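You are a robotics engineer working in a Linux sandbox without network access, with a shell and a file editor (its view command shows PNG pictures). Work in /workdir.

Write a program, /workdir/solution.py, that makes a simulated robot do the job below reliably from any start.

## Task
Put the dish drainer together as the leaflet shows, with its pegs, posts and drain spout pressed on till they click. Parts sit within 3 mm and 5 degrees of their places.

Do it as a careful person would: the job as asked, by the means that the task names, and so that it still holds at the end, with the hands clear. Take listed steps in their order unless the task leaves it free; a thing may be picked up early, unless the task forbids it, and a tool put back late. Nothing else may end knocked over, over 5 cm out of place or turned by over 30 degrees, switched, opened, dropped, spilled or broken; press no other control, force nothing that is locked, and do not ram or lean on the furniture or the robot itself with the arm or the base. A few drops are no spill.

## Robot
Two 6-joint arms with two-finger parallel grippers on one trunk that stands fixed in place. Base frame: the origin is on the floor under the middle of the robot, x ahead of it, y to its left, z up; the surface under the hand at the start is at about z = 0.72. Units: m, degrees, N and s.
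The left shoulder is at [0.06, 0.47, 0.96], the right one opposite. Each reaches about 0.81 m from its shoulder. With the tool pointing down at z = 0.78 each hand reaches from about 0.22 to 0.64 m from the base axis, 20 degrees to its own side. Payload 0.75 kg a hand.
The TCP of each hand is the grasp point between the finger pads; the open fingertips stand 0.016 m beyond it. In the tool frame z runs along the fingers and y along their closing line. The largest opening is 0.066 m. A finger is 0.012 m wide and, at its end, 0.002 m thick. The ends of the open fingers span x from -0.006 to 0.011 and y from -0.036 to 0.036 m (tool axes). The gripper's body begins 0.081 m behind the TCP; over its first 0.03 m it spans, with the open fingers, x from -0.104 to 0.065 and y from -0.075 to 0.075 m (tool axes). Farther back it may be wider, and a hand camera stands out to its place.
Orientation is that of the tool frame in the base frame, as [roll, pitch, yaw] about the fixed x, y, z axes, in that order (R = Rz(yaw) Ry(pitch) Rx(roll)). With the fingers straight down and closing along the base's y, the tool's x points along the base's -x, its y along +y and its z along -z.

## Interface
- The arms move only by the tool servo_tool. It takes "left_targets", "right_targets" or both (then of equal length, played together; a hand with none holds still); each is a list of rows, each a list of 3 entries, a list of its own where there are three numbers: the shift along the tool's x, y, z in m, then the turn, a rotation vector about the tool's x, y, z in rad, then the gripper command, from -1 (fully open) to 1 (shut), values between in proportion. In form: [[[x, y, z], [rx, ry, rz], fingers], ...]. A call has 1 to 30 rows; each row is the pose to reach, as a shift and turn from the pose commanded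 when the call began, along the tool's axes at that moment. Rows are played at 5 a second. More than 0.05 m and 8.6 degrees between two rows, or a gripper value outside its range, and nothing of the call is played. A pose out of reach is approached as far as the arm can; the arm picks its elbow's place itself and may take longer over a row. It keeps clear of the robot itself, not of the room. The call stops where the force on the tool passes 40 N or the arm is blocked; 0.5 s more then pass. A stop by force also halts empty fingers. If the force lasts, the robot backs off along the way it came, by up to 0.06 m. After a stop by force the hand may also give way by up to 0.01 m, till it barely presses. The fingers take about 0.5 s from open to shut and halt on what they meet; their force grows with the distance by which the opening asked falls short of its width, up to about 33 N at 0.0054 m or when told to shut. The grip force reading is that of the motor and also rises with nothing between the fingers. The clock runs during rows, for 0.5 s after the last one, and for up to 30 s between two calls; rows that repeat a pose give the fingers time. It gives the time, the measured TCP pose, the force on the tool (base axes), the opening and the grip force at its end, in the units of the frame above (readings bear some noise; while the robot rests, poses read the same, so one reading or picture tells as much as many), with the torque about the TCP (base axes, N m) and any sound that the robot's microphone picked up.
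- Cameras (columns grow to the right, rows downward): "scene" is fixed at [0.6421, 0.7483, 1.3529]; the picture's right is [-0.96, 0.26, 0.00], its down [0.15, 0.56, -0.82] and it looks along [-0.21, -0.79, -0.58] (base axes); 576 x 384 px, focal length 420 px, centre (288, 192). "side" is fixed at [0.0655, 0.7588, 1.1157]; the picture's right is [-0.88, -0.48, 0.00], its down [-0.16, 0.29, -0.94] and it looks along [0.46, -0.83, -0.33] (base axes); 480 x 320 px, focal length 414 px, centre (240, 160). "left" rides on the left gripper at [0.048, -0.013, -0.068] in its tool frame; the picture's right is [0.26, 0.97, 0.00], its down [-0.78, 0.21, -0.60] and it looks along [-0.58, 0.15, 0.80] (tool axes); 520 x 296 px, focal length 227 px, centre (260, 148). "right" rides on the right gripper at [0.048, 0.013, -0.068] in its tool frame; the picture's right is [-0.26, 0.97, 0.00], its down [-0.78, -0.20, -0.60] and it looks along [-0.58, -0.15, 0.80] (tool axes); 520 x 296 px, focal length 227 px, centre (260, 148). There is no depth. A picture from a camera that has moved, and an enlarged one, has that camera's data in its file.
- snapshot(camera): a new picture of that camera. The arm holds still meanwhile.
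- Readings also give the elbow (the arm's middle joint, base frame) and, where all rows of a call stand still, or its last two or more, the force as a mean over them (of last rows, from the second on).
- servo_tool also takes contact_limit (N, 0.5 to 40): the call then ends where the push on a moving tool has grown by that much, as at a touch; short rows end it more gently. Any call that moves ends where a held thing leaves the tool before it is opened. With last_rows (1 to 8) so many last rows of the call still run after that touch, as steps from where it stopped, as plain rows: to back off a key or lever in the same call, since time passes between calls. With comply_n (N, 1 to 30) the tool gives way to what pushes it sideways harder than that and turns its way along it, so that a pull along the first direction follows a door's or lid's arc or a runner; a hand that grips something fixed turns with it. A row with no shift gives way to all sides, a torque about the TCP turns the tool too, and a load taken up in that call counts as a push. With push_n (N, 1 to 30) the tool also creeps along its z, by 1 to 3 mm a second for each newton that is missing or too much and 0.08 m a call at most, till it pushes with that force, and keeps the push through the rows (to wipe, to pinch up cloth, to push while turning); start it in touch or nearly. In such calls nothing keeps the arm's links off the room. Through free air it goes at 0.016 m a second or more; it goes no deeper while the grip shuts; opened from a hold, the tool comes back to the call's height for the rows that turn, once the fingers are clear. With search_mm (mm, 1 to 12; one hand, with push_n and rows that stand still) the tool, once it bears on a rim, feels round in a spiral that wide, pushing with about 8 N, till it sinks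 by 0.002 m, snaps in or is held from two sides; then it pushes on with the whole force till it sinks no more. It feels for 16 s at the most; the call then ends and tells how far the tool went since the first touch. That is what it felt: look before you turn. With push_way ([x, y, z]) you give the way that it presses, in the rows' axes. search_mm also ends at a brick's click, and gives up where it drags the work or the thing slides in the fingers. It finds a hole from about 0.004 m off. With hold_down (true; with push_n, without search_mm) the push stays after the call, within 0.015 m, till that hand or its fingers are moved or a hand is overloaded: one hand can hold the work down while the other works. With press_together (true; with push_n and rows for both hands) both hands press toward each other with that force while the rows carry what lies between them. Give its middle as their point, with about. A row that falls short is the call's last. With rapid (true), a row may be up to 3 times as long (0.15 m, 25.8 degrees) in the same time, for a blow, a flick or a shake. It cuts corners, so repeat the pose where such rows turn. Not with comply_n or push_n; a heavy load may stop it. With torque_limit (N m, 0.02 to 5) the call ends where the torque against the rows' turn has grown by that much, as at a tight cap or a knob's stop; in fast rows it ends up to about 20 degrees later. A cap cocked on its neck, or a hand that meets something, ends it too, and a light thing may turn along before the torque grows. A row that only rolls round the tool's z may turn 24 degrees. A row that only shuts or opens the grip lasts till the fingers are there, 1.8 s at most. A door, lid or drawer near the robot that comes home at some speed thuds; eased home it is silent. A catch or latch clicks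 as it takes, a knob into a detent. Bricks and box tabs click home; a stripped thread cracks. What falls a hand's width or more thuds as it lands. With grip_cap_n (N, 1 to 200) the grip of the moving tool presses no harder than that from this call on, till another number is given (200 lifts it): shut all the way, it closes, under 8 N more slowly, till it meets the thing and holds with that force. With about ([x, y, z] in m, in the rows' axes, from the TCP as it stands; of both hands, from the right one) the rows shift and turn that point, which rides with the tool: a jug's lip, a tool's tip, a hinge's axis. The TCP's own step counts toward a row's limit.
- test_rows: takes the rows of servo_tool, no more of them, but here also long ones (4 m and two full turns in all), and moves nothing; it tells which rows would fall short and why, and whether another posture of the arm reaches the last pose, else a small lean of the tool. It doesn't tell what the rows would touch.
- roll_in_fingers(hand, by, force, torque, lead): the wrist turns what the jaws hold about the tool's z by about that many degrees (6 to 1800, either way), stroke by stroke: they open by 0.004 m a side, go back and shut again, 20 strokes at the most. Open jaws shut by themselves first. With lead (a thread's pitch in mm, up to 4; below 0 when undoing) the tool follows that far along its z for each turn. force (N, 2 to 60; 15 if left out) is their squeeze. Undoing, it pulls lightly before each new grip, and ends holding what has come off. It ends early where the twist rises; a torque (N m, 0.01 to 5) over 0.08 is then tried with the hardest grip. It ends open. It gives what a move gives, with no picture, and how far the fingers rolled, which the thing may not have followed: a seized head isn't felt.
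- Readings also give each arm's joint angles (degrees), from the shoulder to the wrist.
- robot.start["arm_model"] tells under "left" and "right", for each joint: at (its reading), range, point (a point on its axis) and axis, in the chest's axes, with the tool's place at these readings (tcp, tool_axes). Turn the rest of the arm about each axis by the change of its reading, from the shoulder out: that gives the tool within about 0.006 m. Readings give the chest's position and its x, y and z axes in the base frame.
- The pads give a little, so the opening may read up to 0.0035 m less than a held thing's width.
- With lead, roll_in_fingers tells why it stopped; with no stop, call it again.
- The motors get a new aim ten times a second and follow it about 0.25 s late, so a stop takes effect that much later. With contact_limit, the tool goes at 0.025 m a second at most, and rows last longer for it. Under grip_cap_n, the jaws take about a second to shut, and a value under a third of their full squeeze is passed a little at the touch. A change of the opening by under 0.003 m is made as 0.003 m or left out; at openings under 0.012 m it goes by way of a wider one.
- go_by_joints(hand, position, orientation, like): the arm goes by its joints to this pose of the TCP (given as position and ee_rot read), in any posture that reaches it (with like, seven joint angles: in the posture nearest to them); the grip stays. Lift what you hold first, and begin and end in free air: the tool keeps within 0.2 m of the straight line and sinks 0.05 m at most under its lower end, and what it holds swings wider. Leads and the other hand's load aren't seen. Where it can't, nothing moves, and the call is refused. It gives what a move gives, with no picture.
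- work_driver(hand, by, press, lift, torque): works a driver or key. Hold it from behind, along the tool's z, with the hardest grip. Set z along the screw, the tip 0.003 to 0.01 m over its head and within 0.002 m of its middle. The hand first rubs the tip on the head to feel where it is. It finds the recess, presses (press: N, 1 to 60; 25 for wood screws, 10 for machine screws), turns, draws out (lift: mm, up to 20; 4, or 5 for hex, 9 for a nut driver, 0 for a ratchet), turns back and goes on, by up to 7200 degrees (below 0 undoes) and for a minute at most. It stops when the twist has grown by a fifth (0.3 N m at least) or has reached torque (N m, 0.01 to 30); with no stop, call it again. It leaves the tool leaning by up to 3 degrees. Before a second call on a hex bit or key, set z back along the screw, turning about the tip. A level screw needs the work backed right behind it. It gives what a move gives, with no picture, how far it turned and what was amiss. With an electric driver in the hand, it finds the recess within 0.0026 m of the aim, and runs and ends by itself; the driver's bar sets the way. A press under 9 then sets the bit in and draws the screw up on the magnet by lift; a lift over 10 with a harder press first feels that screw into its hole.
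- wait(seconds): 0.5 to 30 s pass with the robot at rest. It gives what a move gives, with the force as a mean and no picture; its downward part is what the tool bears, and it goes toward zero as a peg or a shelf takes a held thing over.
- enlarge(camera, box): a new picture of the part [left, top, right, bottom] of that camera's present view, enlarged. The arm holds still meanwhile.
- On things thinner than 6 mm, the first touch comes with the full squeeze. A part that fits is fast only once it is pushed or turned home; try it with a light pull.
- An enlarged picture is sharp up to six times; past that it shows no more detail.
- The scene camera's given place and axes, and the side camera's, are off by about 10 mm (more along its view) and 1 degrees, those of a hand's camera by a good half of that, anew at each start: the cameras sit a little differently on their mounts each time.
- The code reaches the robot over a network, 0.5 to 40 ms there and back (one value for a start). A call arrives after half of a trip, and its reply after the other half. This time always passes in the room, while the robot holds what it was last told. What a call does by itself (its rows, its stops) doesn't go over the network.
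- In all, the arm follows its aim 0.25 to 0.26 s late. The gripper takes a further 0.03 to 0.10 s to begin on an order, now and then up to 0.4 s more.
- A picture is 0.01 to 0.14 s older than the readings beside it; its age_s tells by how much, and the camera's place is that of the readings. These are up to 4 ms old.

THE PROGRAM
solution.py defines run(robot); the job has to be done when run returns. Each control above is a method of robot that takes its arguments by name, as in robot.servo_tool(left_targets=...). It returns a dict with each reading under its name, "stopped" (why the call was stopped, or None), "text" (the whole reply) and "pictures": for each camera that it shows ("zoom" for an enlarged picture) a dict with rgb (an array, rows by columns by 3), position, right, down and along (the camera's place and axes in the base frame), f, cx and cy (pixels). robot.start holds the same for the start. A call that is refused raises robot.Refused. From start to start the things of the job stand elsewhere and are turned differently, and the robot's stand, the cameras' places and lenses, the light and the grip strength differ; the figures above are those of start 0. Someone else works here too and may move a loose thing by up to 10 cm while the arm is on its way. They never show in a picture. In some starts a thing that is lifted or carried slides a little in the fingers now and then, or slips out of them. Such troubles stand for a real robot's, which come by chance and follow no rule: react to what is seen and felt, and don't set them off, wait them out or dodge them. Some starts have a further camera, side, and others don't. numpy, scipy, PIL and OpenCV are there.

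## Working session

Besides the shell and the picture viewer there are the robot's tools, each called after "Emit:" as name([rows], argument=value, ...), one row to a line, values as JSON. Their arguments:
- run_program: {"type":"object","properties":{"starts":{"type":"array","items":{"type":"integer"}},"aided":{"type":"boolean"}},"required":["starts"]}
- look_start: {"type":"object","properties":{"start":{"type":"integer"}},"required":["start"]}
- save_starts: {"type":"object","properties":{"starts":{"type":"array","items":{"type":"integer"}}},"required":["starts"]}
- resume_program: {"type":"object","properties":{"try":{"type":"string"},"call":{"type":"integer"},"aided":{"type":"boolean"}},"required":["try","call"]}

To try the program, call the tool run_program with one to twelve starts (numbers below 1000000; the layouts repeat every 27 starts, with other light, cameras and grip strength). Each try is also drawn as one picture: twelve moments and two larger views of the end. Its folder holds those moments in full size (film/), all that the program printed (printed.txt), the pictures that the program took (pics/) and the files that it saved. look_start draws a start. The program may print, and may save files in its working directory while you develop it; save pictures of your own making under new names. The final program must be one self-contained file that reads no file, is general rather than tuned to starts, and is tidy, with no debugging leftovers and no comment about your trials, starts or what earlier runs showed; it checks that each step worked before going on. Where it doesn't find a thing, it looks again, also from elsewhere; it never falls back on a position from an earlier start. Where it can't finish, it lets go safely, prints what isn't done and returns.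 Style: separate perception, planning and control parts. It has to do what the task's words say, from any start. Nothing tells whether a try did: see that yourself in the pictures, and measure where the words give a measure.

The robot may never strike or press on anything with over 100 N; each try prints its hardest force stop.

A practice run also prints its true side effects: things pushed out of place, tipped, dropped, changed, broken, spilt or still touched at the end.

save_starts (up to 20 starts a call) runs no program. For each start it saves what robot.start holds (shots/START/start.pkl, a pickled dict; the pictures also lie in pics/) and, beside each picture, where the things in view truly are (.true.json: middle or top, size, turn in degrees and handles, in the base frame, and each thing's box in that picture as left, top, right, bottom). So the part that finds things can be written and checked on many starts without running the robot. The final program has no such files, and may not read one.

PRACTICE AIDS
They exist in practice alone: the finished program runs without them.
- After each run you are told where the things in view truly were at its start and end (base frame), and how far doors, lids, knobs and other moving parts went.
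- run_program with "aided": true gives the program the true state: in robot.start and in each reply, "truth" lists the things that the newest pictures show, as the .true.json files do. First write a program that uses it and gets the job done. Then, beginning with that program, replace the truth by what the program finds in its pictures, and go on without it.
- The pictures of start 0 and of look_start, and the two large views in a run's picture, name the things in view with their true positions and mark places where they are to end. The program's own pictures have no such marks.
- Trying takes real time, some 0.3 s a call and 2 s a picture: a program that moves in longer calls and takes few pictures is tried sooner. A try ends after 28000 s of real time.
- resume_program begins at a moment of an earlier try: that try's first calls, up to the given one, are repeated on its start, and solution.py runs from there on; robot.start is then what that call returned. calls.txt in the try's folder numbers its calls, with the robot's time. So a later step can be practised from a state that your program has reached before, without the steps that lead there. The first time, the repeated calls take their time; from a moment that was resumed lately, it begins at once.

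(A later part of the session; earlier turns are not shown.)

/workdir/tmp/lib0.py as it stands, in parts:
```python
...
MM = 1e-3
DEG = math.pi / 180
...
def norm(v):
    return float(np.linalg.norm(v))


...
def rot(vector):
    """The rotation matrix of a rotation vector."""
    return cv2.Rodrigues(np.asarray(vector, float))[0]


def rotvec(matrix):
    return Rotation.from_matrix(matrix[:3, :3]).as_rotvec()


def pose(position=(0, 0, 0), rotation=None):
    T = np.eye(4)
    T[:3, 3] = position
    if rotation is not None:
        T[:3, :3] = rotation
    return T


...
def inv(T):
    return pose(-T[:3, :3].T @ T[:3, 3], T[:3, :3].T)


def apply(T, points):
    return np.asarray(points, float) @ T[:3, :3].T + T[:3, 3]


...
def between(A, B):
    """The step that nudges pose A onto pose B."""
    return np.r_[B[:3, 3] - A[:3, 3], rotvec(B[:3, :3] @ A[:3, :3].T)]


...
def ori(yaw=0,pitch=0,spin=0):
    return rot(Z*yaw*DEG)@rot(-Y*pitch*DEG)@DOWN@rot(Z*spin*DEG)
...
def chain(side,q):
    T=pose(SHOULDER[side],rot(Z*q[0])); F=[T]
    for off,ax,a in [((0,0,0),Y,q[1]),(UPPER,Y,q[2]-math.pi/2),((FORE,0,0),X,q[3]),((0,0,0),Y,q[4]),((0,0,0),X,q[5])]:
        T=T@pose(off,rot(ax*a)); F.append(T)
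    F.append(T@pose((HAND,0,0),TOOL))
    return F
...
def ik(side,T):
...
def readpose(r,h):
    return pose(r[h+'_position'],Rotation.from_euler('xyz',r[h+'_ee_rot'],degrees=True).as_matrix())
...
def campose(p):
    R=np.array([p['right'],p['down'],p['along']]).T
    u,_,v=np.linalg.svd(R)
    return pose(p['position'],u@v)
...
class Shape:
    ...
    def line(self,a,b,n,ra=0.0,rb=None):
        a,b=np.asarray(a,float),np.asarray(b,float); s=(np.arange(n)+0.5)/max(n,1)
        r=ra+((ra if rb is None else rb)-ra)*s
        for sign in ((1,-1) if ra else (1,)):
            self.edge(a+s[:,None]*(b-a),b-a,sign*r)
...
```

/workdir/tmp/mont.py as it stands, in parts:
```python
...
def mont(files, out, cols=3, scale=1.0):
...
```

View /workdir/start0/pics/000_scene.png

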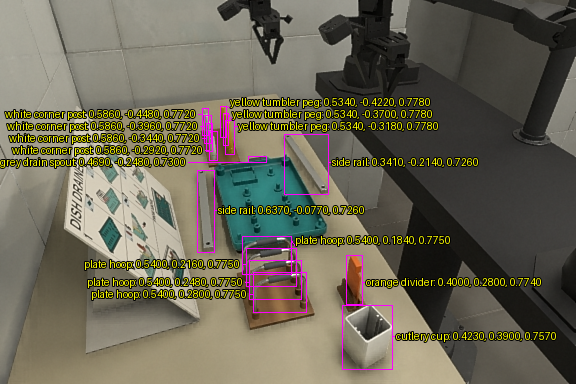

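View /workdir/start0/pics/000_side.png

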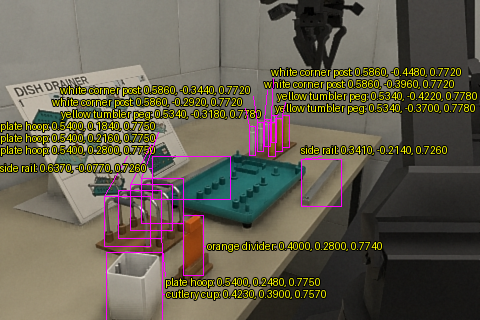

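```bash
cd /workdir; ls start0 start0/pics shots/0 shots/0/pics runs/006_start3 runs/006_start3/*/; python3 -c "
import pickle
par,out=pickle.load(open('tmp/ba.pkl','rb'))
print({k:round(float(v),2) for k,v in par.items()})
s=pickle.load(open('shots/0/start.pkl','rb'))
print(s.keys())
"; cat shots/0/pics/000_scene.true.json | head -c 1500; cat tmp/mont.py; cat tmp/err2.py
```

```text
runs/006_start3:
calls.txt
film
film.png
log.pkl
pics
printed.txt
solution.py

runs/006_start3/film/:
00_0s.png
01_13s.png
02_31s.png
03_42s.png
04_52s.png
05_63s.png
06_73s.png
07_84s.png
08_96s.png
09_108s.png
10_122s.png
11_134s.png

runs/006_start3/pics/:
000_left.json
000_left.png
000_right.json
000_right.png
000_scene.json
000_scene.png
000_side.json
000_side.png

shots/0:
pics
start.pkl

shots/0/pics:
000_left.json
000_left.png
000_left.true.json
000_right.json
000_right.png
000_right.true.json
000_scene.json
000_scene.png
000_scene.true.json
000_side.json
000_side.png
000_side.true.json

start0:
pics

start0/pics:
000_left.json
000_left.png
000_right.json
000_right.png
000_scene.json
000_scene.png
000_side.json
000_side.png
{'rimx': 103.59, 'rimy': 158.35, 'rimz': 32.42, 'rimr': 1.5, 'rimc': 11.29, 'botx': 101.65, 'boty': 156.67, 'botz': 21.82, 'botr': 3.07, 'floor': 16.04, 'cx': 89.98, 'cy': 145.0, 'cbr': 10.89, 'cbz': 33.4, 'csr': 4.02, 'csz': 47.81, 'px': 39.98, 'py1': -33.99, 'py2': -107.95, 'pbr': 10.89, 'pbz': 20.21, 'psr': 4.87, 'psz': 34.56, 'sx': 45.02, 'sy0': 13.98, 'sdy': 32.0, 'sr': 7.33, 'sz': 32.72, 'shr': 3.44, 'shz': 28.0, 'fx': 32.4, 'fy': -111.42, 'fo': 30.09, 'fz': 27.66, 'fw': -0.0, 'fgap': 14.0, 'nx': -44.89, 'nz': 23.38, 'nr': 6.35, 'ny': -177.58, 'nbr': 10.08, 'nby': -163.94, 'hx': 44.97, 'hr': 2.89, 'hz': 88.0, 'hb': 22.38, 'hsr': 5.88, 'hsl': 19.8, 'gr0': 9.45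, 'gz': 16.0, 'gr1': 7.19, 'gz1': 94.67, 'wr': 8.02, 'wz': 68.96, 'wpr': 4.15, 'wpz': 86.11, 'rl': 156.8, 'rw': 9.77, 'rh': 12.62, 'rhx': 145.12, 'rhr': 4.95, 'uw': 28.0, 'uh': 74.25, 'ur': 1.3, 'uc': 5.79, 'ugap': 4.04, 'urib': 21.11, 'uribz': 71.35, 'dw': 24.08, 'dt': 1.83, 'dz': 74.17, 'dgw': 13.27, 'dgt': 5.62, 'dh': 91.23, 'qr0': 10.5, 'qr1': 8.29, 'ql': 25.0, 'qs': 9.61, 'bx0': -19.25, 'bx1': 70.1, 'by0': -108.79, 'by1': 110.01, 'bz': 8.0, 'kx': 59.85, 'ky': 67.74, 'kz': 8.0, 'kr': 7.38, 'ksz': 24.73}
dict_keys(['stopped', 'text', 'time', 'left_position', 'left_ee_rot', 'left_ft_force', 'left_ft_torque', 'left_gripper_width', 'left_grip_force', 'left_joint angles', 'left_elbow', 'right_position', 'right_ee_rot', 'right_ft_force', 'right_ft_torque', 'right_gripper_width', 'right_grip_force', 'right_joint angles', 'right_elbow', 'chest position', 'chest axes', 'pictures', 'arm_model'])
{"time_s": 0.0, "things": [{"name": "plate hoop", "centre": [0.54, 0.28, 0.775], "size": [0.012, 0.097, 0.094], "yaw": -90.0, "tilt": 0, "foot_top_z": [0.728, 0.822], "box": [253, 272, 306, 312]}, {"name": "plate hoop", "centre": [0.54, 0.248, 0.775], "size": [0.012, 0.097, 0.094], "yaw": -90.0, "tilt": 0, "foot_top_z": [0.728, 0.822], "box": [249, 260, 301, 299]}, {"name": "plate hoop", "centre": [0.54, 0.216, 0.775], "size": [0.012, 0.097, 0.094], "yaw": -90.0, "tilt": 0, "foot_top_z": [0.728, 0.822], "box": [246, 248, 296, 286]}, {"name": "plate hoop", "centre": [0.54, 0.184, 0.775], "size": [0.012, 0.097, 0.094], "yaw": -90.0, "tilt": 0, "foot_top_z": [0.728, 0.822], "box": [242, 236, 291, 274]}, {"name": "cutlery cup", "centre": [0.423, 0.39, 0.757], "size": [0.056, 0.056, 0.075], "yaw": 16.0, "tilt": 0, "foot_top_z": [0.72, 0.795], "box": [342, 305, 392, 369]}, {"name": "orange divider",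 "centre": [0.4, 0.28, 0.774], "size": [0.049, 0.012, 0.092], "yaw": -90.0, "tilt": 0, "foot_top_z": [0.728, 0.82], "box": [346, 255, 362, 304]}, {"name": "side rail", "centre": [0.341, -0.214, 0.726], "size": [0.314, 0.02, 0.013], "yaw": -87.0, "tilt": 0, "foot_top_z": [0.72, 0.733], "box": [284, 134, 328, 194]}, {"name": "side rail", "centre": [0.637, -0.077, 0.726], "size": [0.314, 0.02, 0.013], "yaw": -93.0, "tilt": 0, "foot_top_z": [0.72, 0.733], "box": [197, 170, 214, 252]}, {"name": "yellow tumbler peg", "centre": [0.534, -0.318, 0.778], "size": [0.019, 0.019, 0.1], "yaw": -90.0, import cv2, numpy as np, sys
def mont(files, out, cols=3, scale=1.0):
    ims=[cv2.imread(f) if isinstance(f,str) else f for f in files]
    ims=[cv2.resize(i,None,fx=scale,fy=scale,interpolation=cv2.INTER_CUBIC if scale>1 else cv2.INTER_AREA) for i in ims]
    h=max(i.shape[0] for i in ims); w=max(i.shape[1] for i in ims)
    rows=(len(ims)+cols-1)//cols
    M=np.zeros((rows*h,cols*w,3),np.uint8)
    for k,i in enumerate(ims):
        M[k//cols*h:k//cols*h+i.shape[0],k%cols*w:k%cols*w+i.shape[1]]=i
        if isinstance(files[k],str):
            cv2.putText(M,files[k][-28:],(k%cols*w+3,k//cols*h+12),cv2.FONT_HERSHEY_SIMPLEX,0.4,(0,255,255),1)
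    cv2.imwrite(out,M)
if __name__=='__main__':
    mont(sys.argv[4:],sys.argv[1],int(sys.argv[2]),float(sys.argv[3]))
from lib0 import *
import pickle,sys
np.set_printoptions(precision=2,suppress=True,linewidth=220)
data=pickle.load(open('err.pkl','rb'))
def grav(h,q):
    F=chain(h,q); ms=[(1,(0.02,0,0.2),0.79),(2,(0.1,0,0),0.32),(3,(-0.05,0,0),0.41),(5,(0.1,0,0.02),0.9)]
    tau=np.zeros(6)
    for k,c,m in ms:
        p=apply(F[k],c)
        for i in range(k+1): tau[i]+=F[i][:3,AX[i]]@np.cross(p-F[i][:3,3],-Z*m*9.81)
    return tau
def fit(name,A,y,lam=1e-4,show=True):
    A=np.vstack(A); y=np.concatenate(y); G=np.linalg.inv(A.T@A+lam*np.eye(A.shape[1])); x=G@A.T@y; r=(y-A@x).reshape(-1,3)
    H=A@G@A.T; loo=np.array([np.linalg.solve(np.eye(3)-H[3*i:3*i+3,3*i:3*i+3],r[i]) for i in range(len(r))])
    print('  ',name,'rms',r.std(0),'loo',loo.std(0),x if show else ''); return x,r
for k,D in data.items():
    h=k[1]; print(k)
    M0=np.array([0.048,0.013 if h=='right' else -0.013,-0.068])
    Mr=Rotation.from_matrix([(inv(d['T'])@d['Cr'])[:3,:3] for d in D]).mean().as_matrix(); print(rotvec(Mr)/DEG)
    for d in D:
        e=between(d['T'],d['C']@inv(pose(M0,Mr))); d['ep']=e[:3]*1000; d['er']=rotvec(d['C'][:3,:3]@d['Cr'][:3,:3].T)/DEG; d['J']=jac(h,d['q']); d['R']=d['T'][:3,:3]; d['g']=grav(h,d['q'])
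        d['s']=np.clip((d['qc']-d['q'])/DEG/0.3,-1,1)
        d['cp']=(d['Cr'][:3,3]-apply(d['T'],M0))*1000
    er=[d['er'] for d in D]; ep=[d['ep'] for d in D]
    fit('campos',[np.c_[np.eye(3),d['R']] for d in D],[d['cp'] for d in D])
    fit('rot off',[np.c_[d['J'][3:],d['R'][:,:2]] for d in D],er)
    fit('rot off+g',[np.c_[d['J'][3:],d['R'][:,:2],(d['J'][3:]*d['g'])[:,1:]] for d in D],er)
    fit('rot off+s',[np.c_[d['J'][3:],d['R'][:,:2],(d['J'][3:]*d['s'])] for d in D],er)
    fit('rot off+sg',[np.c_[d['J'][3:],d['R'][:,:2],(d['J'][3:]*d['g'])[:,1:2],(d['J'][3:]*np.tanh(d['g']/0.05))[:,3:]] for d in D],er)
    fit('pos c+m',[np.c_[np.eye(3),d['R']] for d in D],ep)
    fit('pos J+m',[np.c_[d['J'][:3,:5]*17.45,d['R']] for d in D],ep)
    fit('pos J+m+c',[np.c_[d['J'][:3,:5]*17.45,d['R'],np.eye(3)] for d in D],ep)
```

```bash
cd /workdir/tmp; cat > c2.py <<'EOF'
from lib0 import *
from mont import mont
import pickle
np.set_printoptions(precision=2,suppress=True,linewidth=220)
L,M,tr=pickle.load(open('../runs/005_start1/log.pkl','rb'))
print(len(L), L[1].keys())
ims=[l['pic']['rgb'][:,:,::-1] for l in L[1:]]
mont([ims[i] for i in (0,6,13,20,27,34)],'a.png',2,0.75)
LOG=pickle.load(open('../runs/006_start3/log.pkl','rb'))
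for tag,h,qc,q,f,t,tm in LOG:
    if h=='right' and tag in('go','wait','jump','ease'):
        e=between(chain(h,qc)[-1],chain(h,q)[-1])
        print(tag,round(tm,1),(q-qc)/DEG,e[:3]*1000,e[3:]/DEG,f)
EOF
python3 c2.py
```

```text
41 dict_keys(['cam', 'pic', 'cmd', 'read'])
go 6.7 [-0.2  -0.57  1.04 -0.27  0.04  0.32] [-1.5 -5.  -0.7] [-0.47  0.26 -0.45] [-6.6, -6.2, -1.0]
wait 7.7 [-0.19 -0.43  0.91 -0.25 -0.17  0.23] [-0.7 -4.1 -1.1] [-0.34  0.11 -0.35] [-6.9, -6.3, -1.0]
wait 8.8 [-0.18 -0.42  0.88 -0.25 -0.15  0.23] [-0.7 -4.  -1. ] [-0.34  0.11 -0.35] [-6.1, -5.2, 1.0]
wait 10.3 [-0.18 -0.36  0.77 -0.25 -0.1   0.24] [-0.5 -3.8 -1. ] [-0.34  0.11 -0.35] [-6.2, -5.3, -0.3]
wait 12.8 [-0.17 -0.32  0.68 -0.25 -0.05  0.25] [-0.4 -3.6 -0.9] [-0.34  0.11 -0.35] [-5.5, -4.7, -0.4]
wait 17.4 [-0.18 -0.3   0.66 -0.25 -0.15  0.24] [ 0.  -3.4 -0.9] [-0.28  0.03 -0.35] [-4.4, -2.7, 0.6]
wait 25.9 [-0.17 -0.2   0.53 -0.23 -0.12  0.13] [ 0.2 -3.  -1.1] [-0.28  0.03 -0.25] [-2.6, -2.2, 0.2]
wait 79.2 [ 0.26  1.39 -0.08  0.1   0.09  0.03] [ -2.48   1.7  -13.36] [-0.84  1.13  0.21] [4.2, 4.5, -2.2]
wait 80.2 [ 0.24  1.37 -0.08  0.11  0.11  0.01] [ -2.38   1.5  -13.16] [-0.84  1.13  0.21] [4.5, 4.6, -2.0]
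wait 81.7 [ 0.22  1.35 -0.13  0.12  0.18 -0.01] [ -2.28   1.4  -12.76] [-0.84  1.13  0.21] [4.2, 4.3, -1.9]
wait 84.2 [ 0.23  1.35 -0.21  0.11  0.16 -0.01] [ -1.98   1.7  -12.26] [-0.77  1.06  0.21] [4.0, 4.3, -1.5]
wait 88.8 [ 0.18  1.21 -0.14  0.13  0.13 -0.06] [ -1.78   1.3  -11.26] [-0.71  0.98  0.21] [3.1, 4.0, -0.9]
jump 89.8 [-0.32 -0.23 -0.86 -0.44  0.41 -0.66] [ 5.37 -0.79  6.57] [ 0.15 -0.84  0.49] [-0.1, 0.2, 1.8]
jump 90.8 [-0.07  0.92  0.76 -0.11  0.42  0.29] [ -3.6  -4.5 -13.8] [-1.42  1.55 -0.32] [-0.7, 0.1, -3.8]
jump 91.7 [-0.3  -0.44 -0.28 -0.32  0.23 -0.59] [ 3.57 -1.79  5.47] [ 0.1  -0.62  0.4 ] [0.7, 1.3, 1.9]
jump 92.8 [-0.28  1.63 -0.35 -0.12  0.72 -0.12] [  0.4  -3.8 -14.4] [-1.43  1.41 -0.15] [2.9, 2.2, -2.9]
jump 93.8 [ 0.31  1.47  0.19 -0.17  0.41  0.47] [ -3.11   0.86 -16.7 ] [-1.27  1.6  -0.12] [0.6, 0.4, -2.5]
jump 94.7 [-0.08 -0.02 -0.61 -0.32 -0.06 -0.32] [3.4 0.6 4. ] [ 0.16 -0.78  0.29] [1.3, 0.7, 2.8]
jump 95.7 [ 0.24  1.27  0.51 -0.03  0.29  0.34] [ -3.61   0.06 -16.6 ] [-1.2   1.67 -0.09] [1.1, 1.8, -2.9]
jump 96.8 [-0.15  0.2  -1.24  0.01  0.53 -0.44] [3.6 1.3 5. ] [ 0.25 -0.44  0.27] [0.5, -1.0, 2.8]
ease 98.4 [-0.03 -0.27 -0.51 -0.69  0.2  -0.18] [ 3.37 -0.19  5.07] [-0.07 -0.89  0.37] [1.3, 0.7, 1.2]
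ease 99.9 [ 0.3   1.51 -0.18 -0.18  0.77  0.18] [ -3.8  -0.3 -14.3] [-1.5   1.48  0.15] [-0.5, 0.6, -3.4]
ease 101.5 [-0.36 -0.08 -0.47 -0.44  0.35 -0.2 ] [ 4.27 -2.49  3.07] [-0.17 -0.45 -0.01] [-0.9, -1.0, 2.1]
ease 103.0 [ 0.31  1.6  -0.19 -0.07  0.8   0.15] [ -4.2   0.  -15.1] [-1.49  1.62  0.18] [0.5, 1.9, -3.4]
ease 104.5 [ 0.38  1.23  0.33 -0.07  0.4   0.21] [ -4.11   1.36 -15.2 ] [-1.21  1.53  0.18] [3.1, 1.8, -2.7]
ease 106.2 [-0.23 -0.18 -0.44 -0.33  0.32 -0.27] [ 2.9 -1.8  4.1] [-0.1  -0.48  0.1 ] [-1.8, -3.1, 1.8]
ease 107.7 [0.3  1.14 0.31 0.11 0.34 0.51] [ -3.71   1.26 -14.1 ] [-0.86  1.57 -0.21] [4.1, 3.4, -0.9]
ease 109.3 [-0.21 -0.12 -0.47 -0.3   0.29 -0.36] [ 2.9 -1.5  3.7] [-0.1  -0.48  0.2 ] [-2.9, -3.4, 1.0]
```

View /workdir/tmp/a.png

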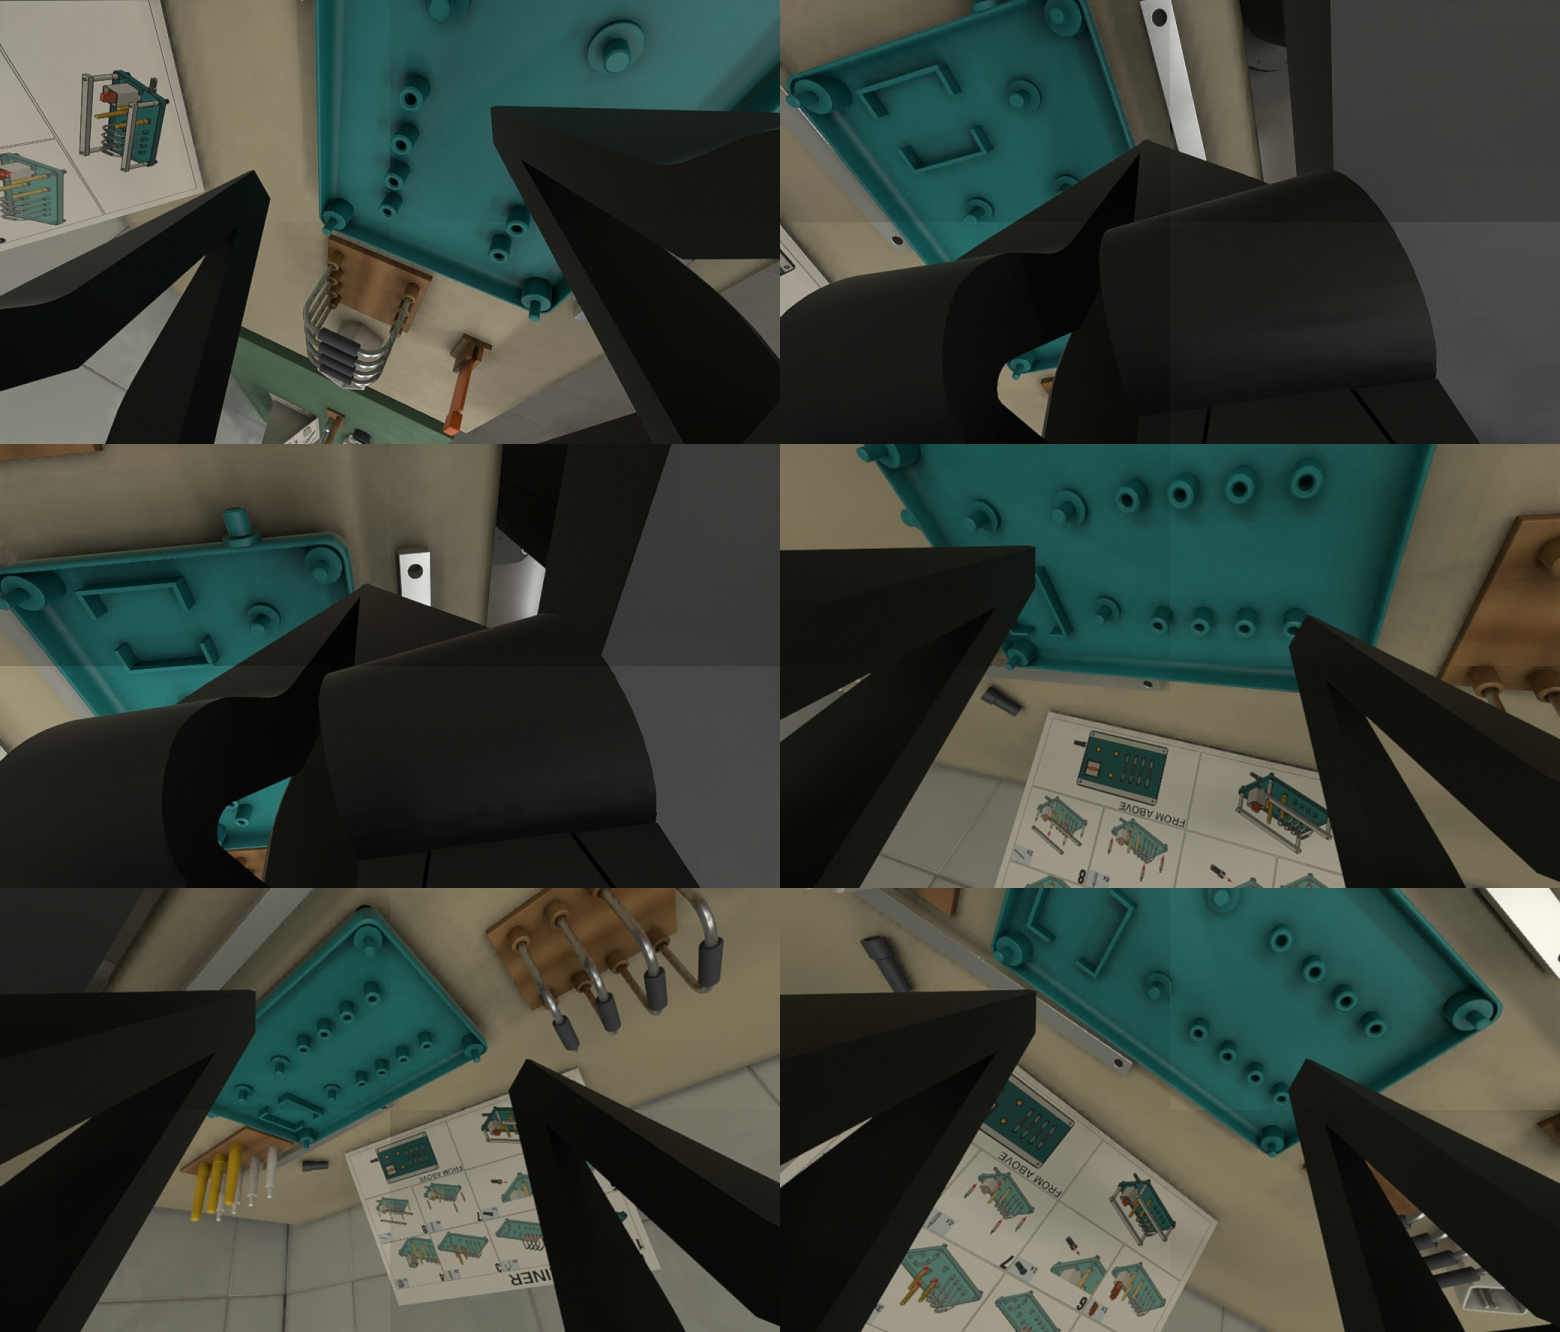

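```bash
cd /workdir; cat > exp/grip.py <<'EOF'
import pickle
np.set_printoptions(precision=2,suppress=True,linewidth=200)
def run(robot):
    LOG=[]; st={'r':robot.start}
    cmd={h:ik(h,readpose(robot.start,h)) for h in ('left','right')}
    def play(h,qs,g=-1,tag='',**kw):
        C=inv(chain(h,cmd[h])[-1]); rows=[]
        for q in qs:
            d=C@chain(h,q)[-1]; rows.append([list(d[:3,3]),list(rotvec(d)),g])
        r=robot.servo_tool(**{h+'_targets':rows},**kw); cmd[h]=qs[-1]; st['r']=r
        if r['stopped'] or 'short' in r['text']: print(r['stopped'],r['text'])
        return r
    def go(h,T,g=-1):
        q=ik(h,T); q0=cmd[h]
        n=int(np.abs(q-q0).max()/DEG/3)+1
        qs=[q0+(q-q0)*k/n for k in range(1,n+1)]
        for i in range(0,n,30): r=play(h,qs[i:i+30],g)
        return r
    def shot():
        ps=[robot.enlarge(camera='left',box=b)['pictures']['zoom'] for b in ([110,0,410,170],[110,126,410,296])]
        ps.append(robot.snapshot(camera='left')['pictures']['left'])
        LOG.append(({k:v for k,v in st['r'].items() if k!='pictures'},ps))
    go('left',pose([0.38,0.16,1.06],ori(-80,55,0)))
    for spin,g in ((0,-1),(90,-1),(-90,0.5),(170,0.5)):
        go('right',pose([0.42,-0.10,0.95],ori(90,0,spin)),g); shot()
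    pickle.dump(LOG,open('log.pkl','wb'))
    go('right',pose([0.42,-0.02,0.95],ori(70,45,0)),0.5)
    go('left',pose([0.42,0.12,0.95],ori(-70,60,0)),0.5)
    for y in (0.06,0.04,0.03,0.02,0.01,0.0):
        T=pose([0.42,y,0.95],ori(-70,60,0))
        d=inv(chain('left',cmd['left'])[-1])@T
        t=robot.test_rows(left_targets=[[list(d[:3,3]),list(rotvec(d)),0.5]])
        print(y,t['text'], list(t.keys()))
    for y in (0.06,0.04,0.03,0.02,0.01):
        r=go('left',pose([0.42,y,0.95],ori(-70,60,0)),0.5)
        print(y,r['left_position'],r['right_position'],r['left_ft_force'])
        if r['stopped'] or 'short' in r['text']: break
    robot.snapshot(camera='scene');robot.snapshot(camera='left');robot.snapshot(camera='side')
    print(r['text'])
EOF
cat src/a_geom.py exp/kin0.py exp/grip.py > solution.py; cd tmp; python3 -c "
from lib0 import *
np.set_printoptions(precision=1,suppress=True)
print(ik('left',pose([0.38,0.16,1.06],ori(-80,55,0)))/DEG)
for s in (0,90,-90,170): print(ik('right',pose([0.42,-0.10,0.95],ori(90,0,s)))/DEG)
print(ik('right',pose([0.42,-0.02,0.95],ori(70,45,0)))/DEG, ik('left',pose([0.42,0.12,0.95],ori(-70,60,0)))/DEG)
"
```

```text
[-27.   -3.6 110.7 -58.4  50.1  83.4]
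[ 45.8  34.1  60.8   0.   85.1 -44.2]
[45.8 34.1 60.8  0.  85.1 45.8]
[  45.8   34.1   60.8    0.    85.1 -134.2]
[ 45.8  34.1  60.8   0.   85.1 125.8]
[ 45.5  22.7  91.3  37.4  28.8 -51.7] [-31.9  12.4 117.  -94.9  32.4 117.2]
```

Emit:
run_program(starts=[0], aided=true)

```text
start 0: the program ran to its end; ended at 78 s after 40 calls; force stops 0; side effects: none; picture: runs/007_start0/film.png
truly, at the start (base frame, m): plate hoop middle [0.54, 0.28, 0.775], turned -90.0 degrees; plate hoop middle [0.54, 0.248, 0.775], turned -90.0 degrees; plate hoop middle [0.54, 0.216, 0.775], turned -90.0 degrees; plate hoop middle [0.54, 0.184, 0.775], turned -90.0 degrees; cutlery cup middle [0.423, 0.39, 0.757], turned 16.0 degrees; orange divider middle [0.4, 0.28, 0.774], turned -90.0 degrees; side rail middle [0.341, -0.214, 0.726], turned -87.0 degrees; side rail middle [0.637, -0.077, 0.726], turned -93.0 degrees; yellow tumbler peg middle [0.534, -0.318, 0.778], turned -90.0 degrees; yellow tumbler peg middle [0.534, -0.37, 0.778], turned -90.0 degrees; yellow tumbler peg middle [0.534, -0.422, 0.778], turned -90.0 degrees; white corner post middle [0.586, -0.292, 0.772], turned -90.0 degrees; white corner post middle [0.586, -0.344, 0.772], turned -90.0 degrees; white corner post middle [0.586, -0.396, 0.772], turned -90.0 degrees; white corner post middle [0.586, -0.448, 0.772], turned -90.0 degrees; grey drain spout middle [0.469, -0.248, 0.73], turned -5.0 degrees
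truly, at the end (base frame, m): plate hoop middle [0.54, 0.28, 0.775], turned -90.0 degrees; plate hoop middle [0.54, 0.248, 0.775], turned -90.0 degrees; plate hoop middle [0.54, 0.216, 0.775], turned -90.0 degrees; plate hoop middle [0.54, 0.184, 0.775], turned -90.0 degrees; cutlery cup middle [0.423, 0.39, 0.757], turned 16.0 degrees; orange divider middle [0.4, 0.28, 0.774], turned -90.0 degrees; side rail middle [0.341, -0.214, 0.726], turned -87.0 degrees; side rail middle [0.637, -0.077, 0.726], turned -93.0 degrees; yellow tumbler peg middle [0.534, -0.318, 0.778], turned -90.0 degrees; yellow tumbler peg middle [0.534, -0.37, 0.778], turned -90.0 degrees; yellow tumbler peg middle [0.534, -0.422, 0.778], turned -90.0 degrees; white corner post middle [0.586, -0.292, 0.772], turned -90.0 degrees; white corner post middle [0.586, -0.344, 0.772], turned -90.0 degrees; white corner post middle [0.586, -0.396, 0.772], turned -90.0 degrees; white corner post middle [0.586, -0.448, 0.772], turned -90.0 degrees; grey drain spout middle [0.469, -0.248, 0.73], turned -5.0 degrees
0.06 every row is in reach ['stopped', 'text', 'every row is in reach', 'truth', 'pictures']
0.04 every row is in reach ['stopped', 'text', 'every row is in reach', 'truth', 'pictures']
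0.03 every row is in reach ['stopped', 'text', 'every row is in reach', 'truth', 'pictures']
0.02 every row is in reach ['stopped', 'text', 'every row is in reach', 'truth', 'pictures']
0.01 every row is in reach ['stopped', 'text', 'every row is in reach', 'truth', 'pictures']
0.0 every row is in reach ['stopped', 'text', 'every row is in reach', 'truth', 'pictures']
0.06 [0.4176, 0.0625, 0.9518] [0.4193, -0.019, 0.9412] [-6.1, 4.7, 1.1]
0.04 [0.419, 0.043, 0.9517] [0.4193, -0.0191, 0.9412] [-5.9, 5.4, -0.2]
0.03 [0.419, 0.0331, 0.9513] [0.4194, -0.0191, 0.9411] [-6.0, 4.7, 0.4]
0.02 [0.4187, 0.0236, 0.9512] [0.4194, -0.0191, 0.9412] [-5.0, 5.9, 0.7]
0.01 [0.4192, 0.013, 0.9515] [0.4194, -0.0192, 0.9412] [-5.3, 5.7, 1.3]
time: 77.5
left_position: [0.4192, 0.013, 0.9515]
left_ee_rot: [-179.6, 59.8, 110.3]
left_ft_force: [-5.3, 5.7, 1.3]
left_ft_torque: [-0.01, 0.01, -0.05]
left_gripper_width: 0.0163
left_grip_force: 0.1
left_joint angles: [44.5, 22.3, 0.0, 100.6, 90.0, 22.0, -103.4]
left_elbow: [0.181, 0.352, 1.215]
right_position: [0.4194, -0.0192, 0.9412]
right_ee_rot: [-180.0, 43.9, -109.8]
right_ft_force: [4.2, 5.2, -1.7]
right_ft_torque: [-0.07, 0.08, 0.06]
right_gripper_width: 0.0167
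right_grip_force: 0.1
right_joint angles: [45.7, 23.7, 0.0, 91.1, 36.3, 28.9, -50.9]
right_elbow: [0.182, -0.3449, 1.211]
left joints allow a turn about the tool's z of: [70.0, -280.0]
chest position: [-0.0001, -0.0, 0.9599]
chest axes: [[1.0, 0.0, 0.0], [0.0, 1.0, 0.0], [0.0, 0.0, 1.0]]
```

```bash
cd /workdir/tmp; cat > c3.py <<'EOF'
from lib0 import *
from mont import mont
import pickle
L=pickle.load(open('../runs/007_start0/log.pkl','rb'))
ims=[]
for r,ps in L:
    p=ps[2]; im=(255*(p['rgb'][:,:,::-1]/255.)**0.55).astype(np.uint8)
    ims.append(im)
mont(ims,'a.png',2,1.5)
EOF
python3 c3.py; ls ../runs/007_start0/pics | tail -8
```

```text
031_left.json
031_left.png
049_scene.json
049_scene.png
050_left.json
050_left.png
051_side.json
051_side.png
```

View /workdir/tmp/a.png

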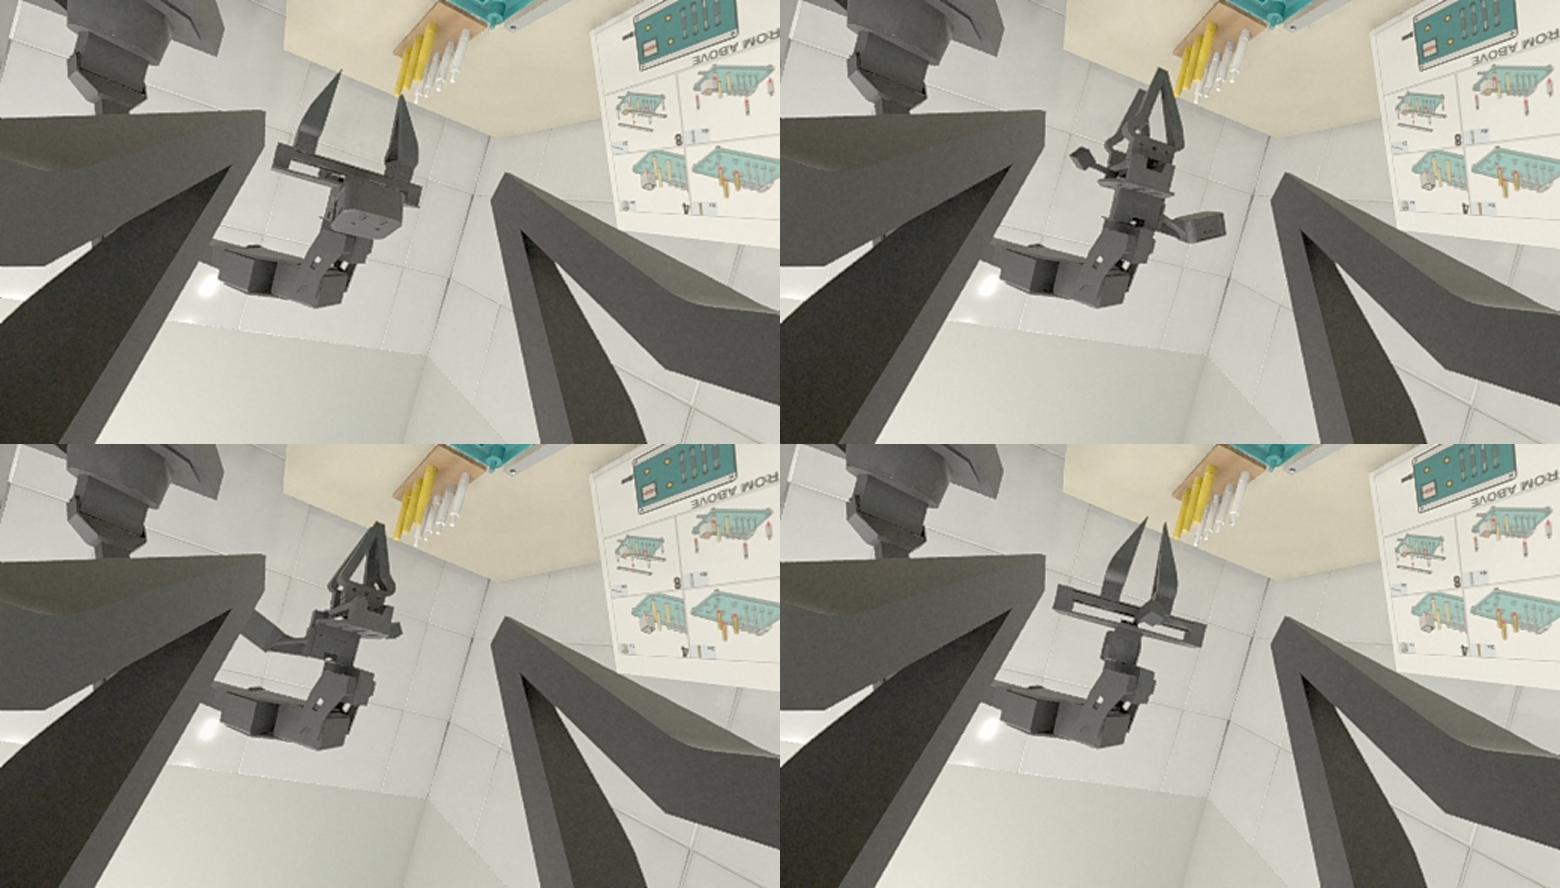

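```bash
cd /workdir/tmp; cat > c3.py <<'EOF'
from lib0 import *
from mont import mont
import pickle
from scipy.optimize import least_squares
L=pickle.load(open('../runs/007_start0/log.pkl','rb'))
# hand-picked fingertips (px in 1.5x montage)
obs=[(0,(341,70),1),(0,(402,93),-1),(1,(1162-780,68),0),(3,(1147-780,515-444),1),(3,(1166-780,520-444),-1)]
def cam(i,d): return campose(L[i][1][2])@pose((0,0,0),rot(d))
def res(d):
    out=[]
    for i,uv,s in obs:
        r,ps=L[i]; T=readpose(r,'right'); w=r['right_gripper_width']/2+0.001; C=cam(i,d)
        P=apply(inv(C)@T,[(0.0037,w,0.0155),(0.0037,-w,0.0155)]); u=P[:,:2]/P[:,2:]*226.86+[260,148]
        e=u-np.array(uv)/1.5
        k=np.argmin(P[:,2]) if s==0 else (np.argmin(u[:,0]) if s==1 else np.argmax(u[:,0]))
        out+=list(e[k])
    return np.r_[out,d*20]
d=least_squares(res,np.zeros(3)); print(d.x/DEG,d.fun)
ims=[]
for i,ax in ((0,1),(1,0),(3,1)):
    r,ps=L[i]; T=readpose(r,'right'); C=cam(i,d.x)
    a,z=np.meshgrid(np.arange(-130,130,0.5),np.arange(-260,40,0.5))
    P=np.zeros(a.shape+(3,)); P[...,ax]=a*MM; P[...,2]=z*MM
    Lc=apply(inv(C)@T,P); out=np.zeros(a.shape+(3,),np.uint8)
    for p in ps[:2]:
        uv=(Lc[...,:2]/Lc[...,2:]*p['f']+[p['cx']-.5,p['cy']-.5]).astype(np.float32)
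        im=cv2.remap(p['rgb'][:,:,::-1],uv[...,0],uv[...,1],cv2.INTER_LINEAR); m=im.max(2)>0; out[m]=im[m]
    out=(255*(out/255.)**0.5).astype(np.uint8)
    for k in range(-120,130,20):
        cv2.line(out,((k+130)*2,0),((k+130)*2,600),(0,0,255) if k==0 else (200,120,0),1); cv2.putText(out,str(k),((k+130)*2,10),0,0.35,(0,0,255))
    for k in range(-260,40,20):
        cv2.line(out,(0,(k+260)*2),(520,(k+260)*2),(0,0,255) if k==0 else (200,120,0),1); cv2.putText(out,str(k),(0,(k+260)*2),0,0.35,(0,0,255))
    ims.append(out)
mont(ims,'a.png',3,1.1)
EOF
python3 c3.py
```

```text
[-1.23705839  0.1269821  -0.50047829] [-0.66508414 -0.39812646  0.65778838 -0.30475888  0.17425342 -0.64109774
  0.13585718  0.57161359 -0.2793122   0.85137396 -0.43181484  0.04432511
 -0.17469988]
```

View /workdir/tmp/a.png

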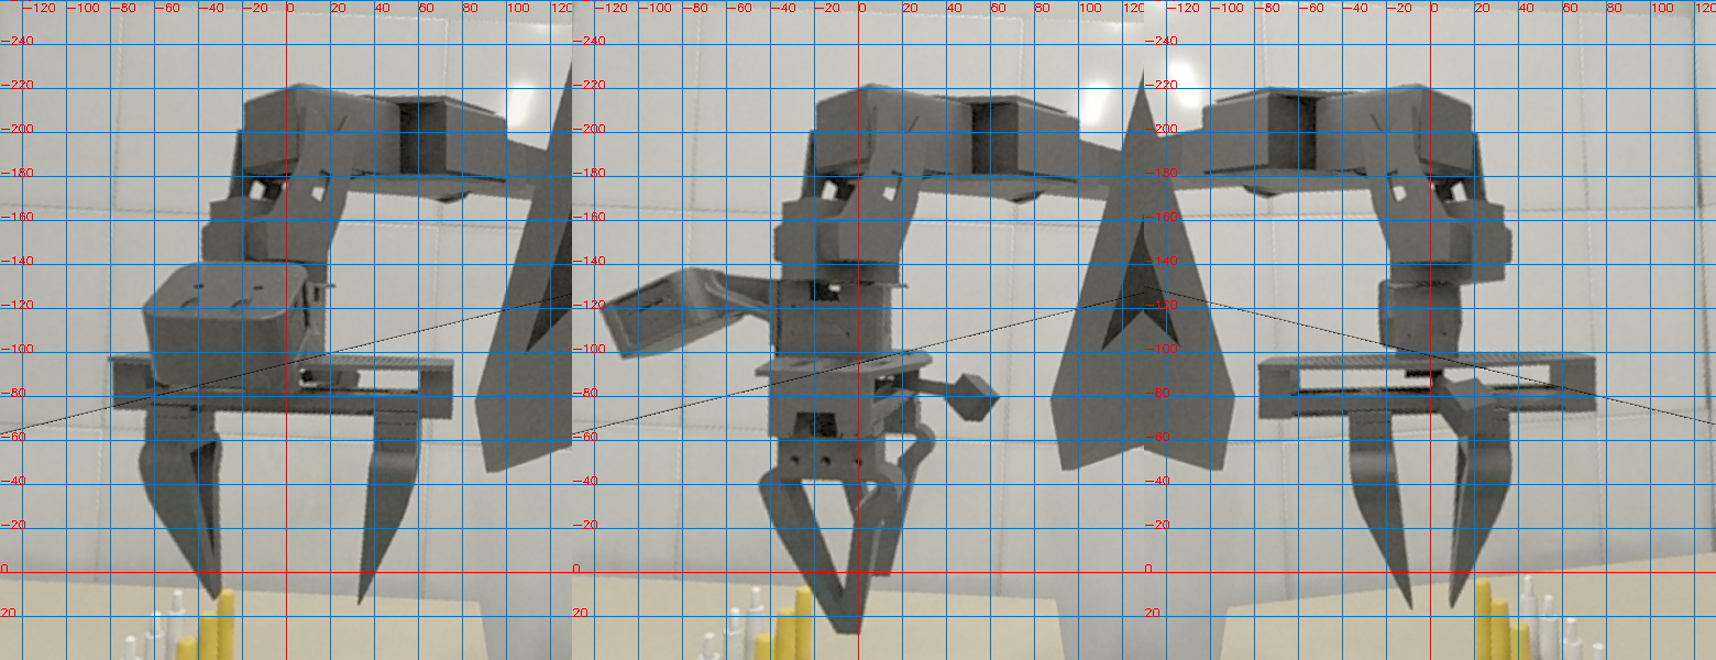

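```bash
cd /workdir
cat > src/b_arm.py <<'EOF'


# =============================================================================
# Arm kinematics, in the frame of the arm's shoulder.
# =============================================================================

SHOULDERS = {"left": pose((0.06, 0.47, 0.96)), "right": pose((0.06, -0.47, 0.96))}
UPPER_ARM, FOREARM, HAND = np.array([0.05955, 0, 0.3]), 0.3, 0.19974
FLANGE = pose(X * HAND, rot(Y * math.pi / 2))
JOINT_AXES = (Z, Y, Y, X, Y, X)
JOINT_ORIGINS = (pose(), pose(), pose(UPPER_ARM, rot(-Y * math.pi / 2)), pose(X * FOREARM), pose(), pose())


def link_frames(joints):
    """The poses of the six links and, last, of the tool."""
    frames = [pose()]
    for origin, axis, angle in zip(JOINT_ORIGINS, JOINT_AXES, joints):
        frames.append(frames[-1] @ origin @ pose(rotation=rot(axis * angle)))
    return frames[1:] + [frames[-1] @ FLANGE]


def tool_pose(joints):
    return link_frames(joints)[-1]


def jacobian(joints, point):
    """How a point that rides with the tool shifts and turns with each joint."""
    frames = np.array(link_frames(joints)[:6])
    axes = np.einsum("kij,kj->ki", frames[:, :3, :3], JOINT_AXES)
    return np.c_[np.cross(axes, point - frames[:, :3, 3]), axes].T


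def solve_joints(tools):
    """Joint angles for one tool pose or a stack of them; NaN where out of reach."""
    wrist = tools[..., :3, 3] - HAND * tools[..., :3, 2]
    span, upper = np.linalg.norm(wrist, axis=-1), norm(UPPER_ARM)
    with np.errstate(invalid="ignore"):
        at_shoulder = np.arccos((upper ** 2 + span ** 2 - FOREARM ** 2) / (2 * upper * span))
        at_elbow = np.arccos((upper ** 2 + FOREARM ** 2 - span ** 2) / (2 * upper * FOREARM))
    waist = np.arctan2(wrist[..., 1], wrist[..., 0])
    rise = np.arcsin(wrist[..., 2] / span) + at_shoulder
    shoulder = math.atan2(UPPER_ARM[2], UPPER_ARM[0]) - rise
    dip = math.pi - at_elbow - rise
    along = np.stack([np.cos(waist) * np.cos(dip), np.sin(waist) * np.cos(dip), -np.sin(dip)], -1)
    across = np.stack([-np.sin(waist), np.cos(waist), 0 * waist], -1)
    M = np.stack([along, across, np.cross(along, across)], -2) @ tools[..., :3, :3] @ FLANGE[:3, :3].T
    return np.stack([waist, shoulder, dip - shoulder + math.pi / 2, np.arctan2(M[..., 1, 0], -M[..., 2, 0]),
                     np.arccos(np.clip(M[..., 0, 0], -1, 1)), np.arctan2(M[..., 0, 1], M[..., 0, 2])], -1)
EOF
cd tmp; cat > c4.py <<'EOF'
from lib0 import *
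from mont import mont
import pickle
par,out=pickle.load(open('ba.pkl','rb'))
def crops(st,centre,size,n=4,S=380):
    L,M,tr=pickle.load(open(f'../runs/005_start{st}/log.pkl','rb')); L=L[1:]
    T=out[st]['W'][-1][1]; c=apply(T,np.array(centre)*MM); res=[]
    for l,C in zip(L,out[st]['Cs']):
        p=apply(inv(C),c); 
        if p[2]<0.05: continue
        uv=p[:2]/p[2]*453.72+[520,296]; r=size*MM/p[2]*453.72
        if (uv-r*0.7<0).any() or (uv+r*0.7>[1040,592]).any(): continue
        im=cv2.resize(cv2.getRectSubPix(l['pic']['rgb'][:,:,::-1].copy(),(int(2*r),int(2*r)),tuple(uv)),(S,S),interpolation=cv2.INTER_CUBIC)
        res.append((r*(im.max(2)>55).mean()**3,im))
    res.sort(key=lambda a:-a[0]); return [cv2.convertScaleAbs(a[1],alpha=1.4) for a in res[:n]]
ims=crops(1,(32,-112,20),50,2)+crops(2,(32,-112,20),50,2)+crops(1,(-90,330,40),60,2)+crops(2,(-90,330,40),60,2)+crops(1,(70,-290,40),80,2)+crops(2,(70,-290,40),80,2)
mont(ims,'a.png',4,1)
EOF
python3 c4.py; df -h /workdir | tail -1; python3 -c "
import pickle
L=pickle.load(open('../runs/007_start0/log.pkl','rb'))
print({k:(v.shape if k=='rgb' else v) for k,v in L[0][1][0].items()})"
```

```text
/dev/vda        252G  1.8G   80G   3% /
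{'position': array([0.3533, 0.2397, 1.0579]), 'right': array([ 0.9261,  0.3084, -0.2176]), 'down': array([0.2022, 0.0813, 0.976 ]), 'along': array([ 0.3187, -0.9478,  0.0129]), 'f': 393.2, 'cx': 260.0, 'cy': 256.5, 'age_s': 0.038, 'rgb': (296, 520, 3)}
```

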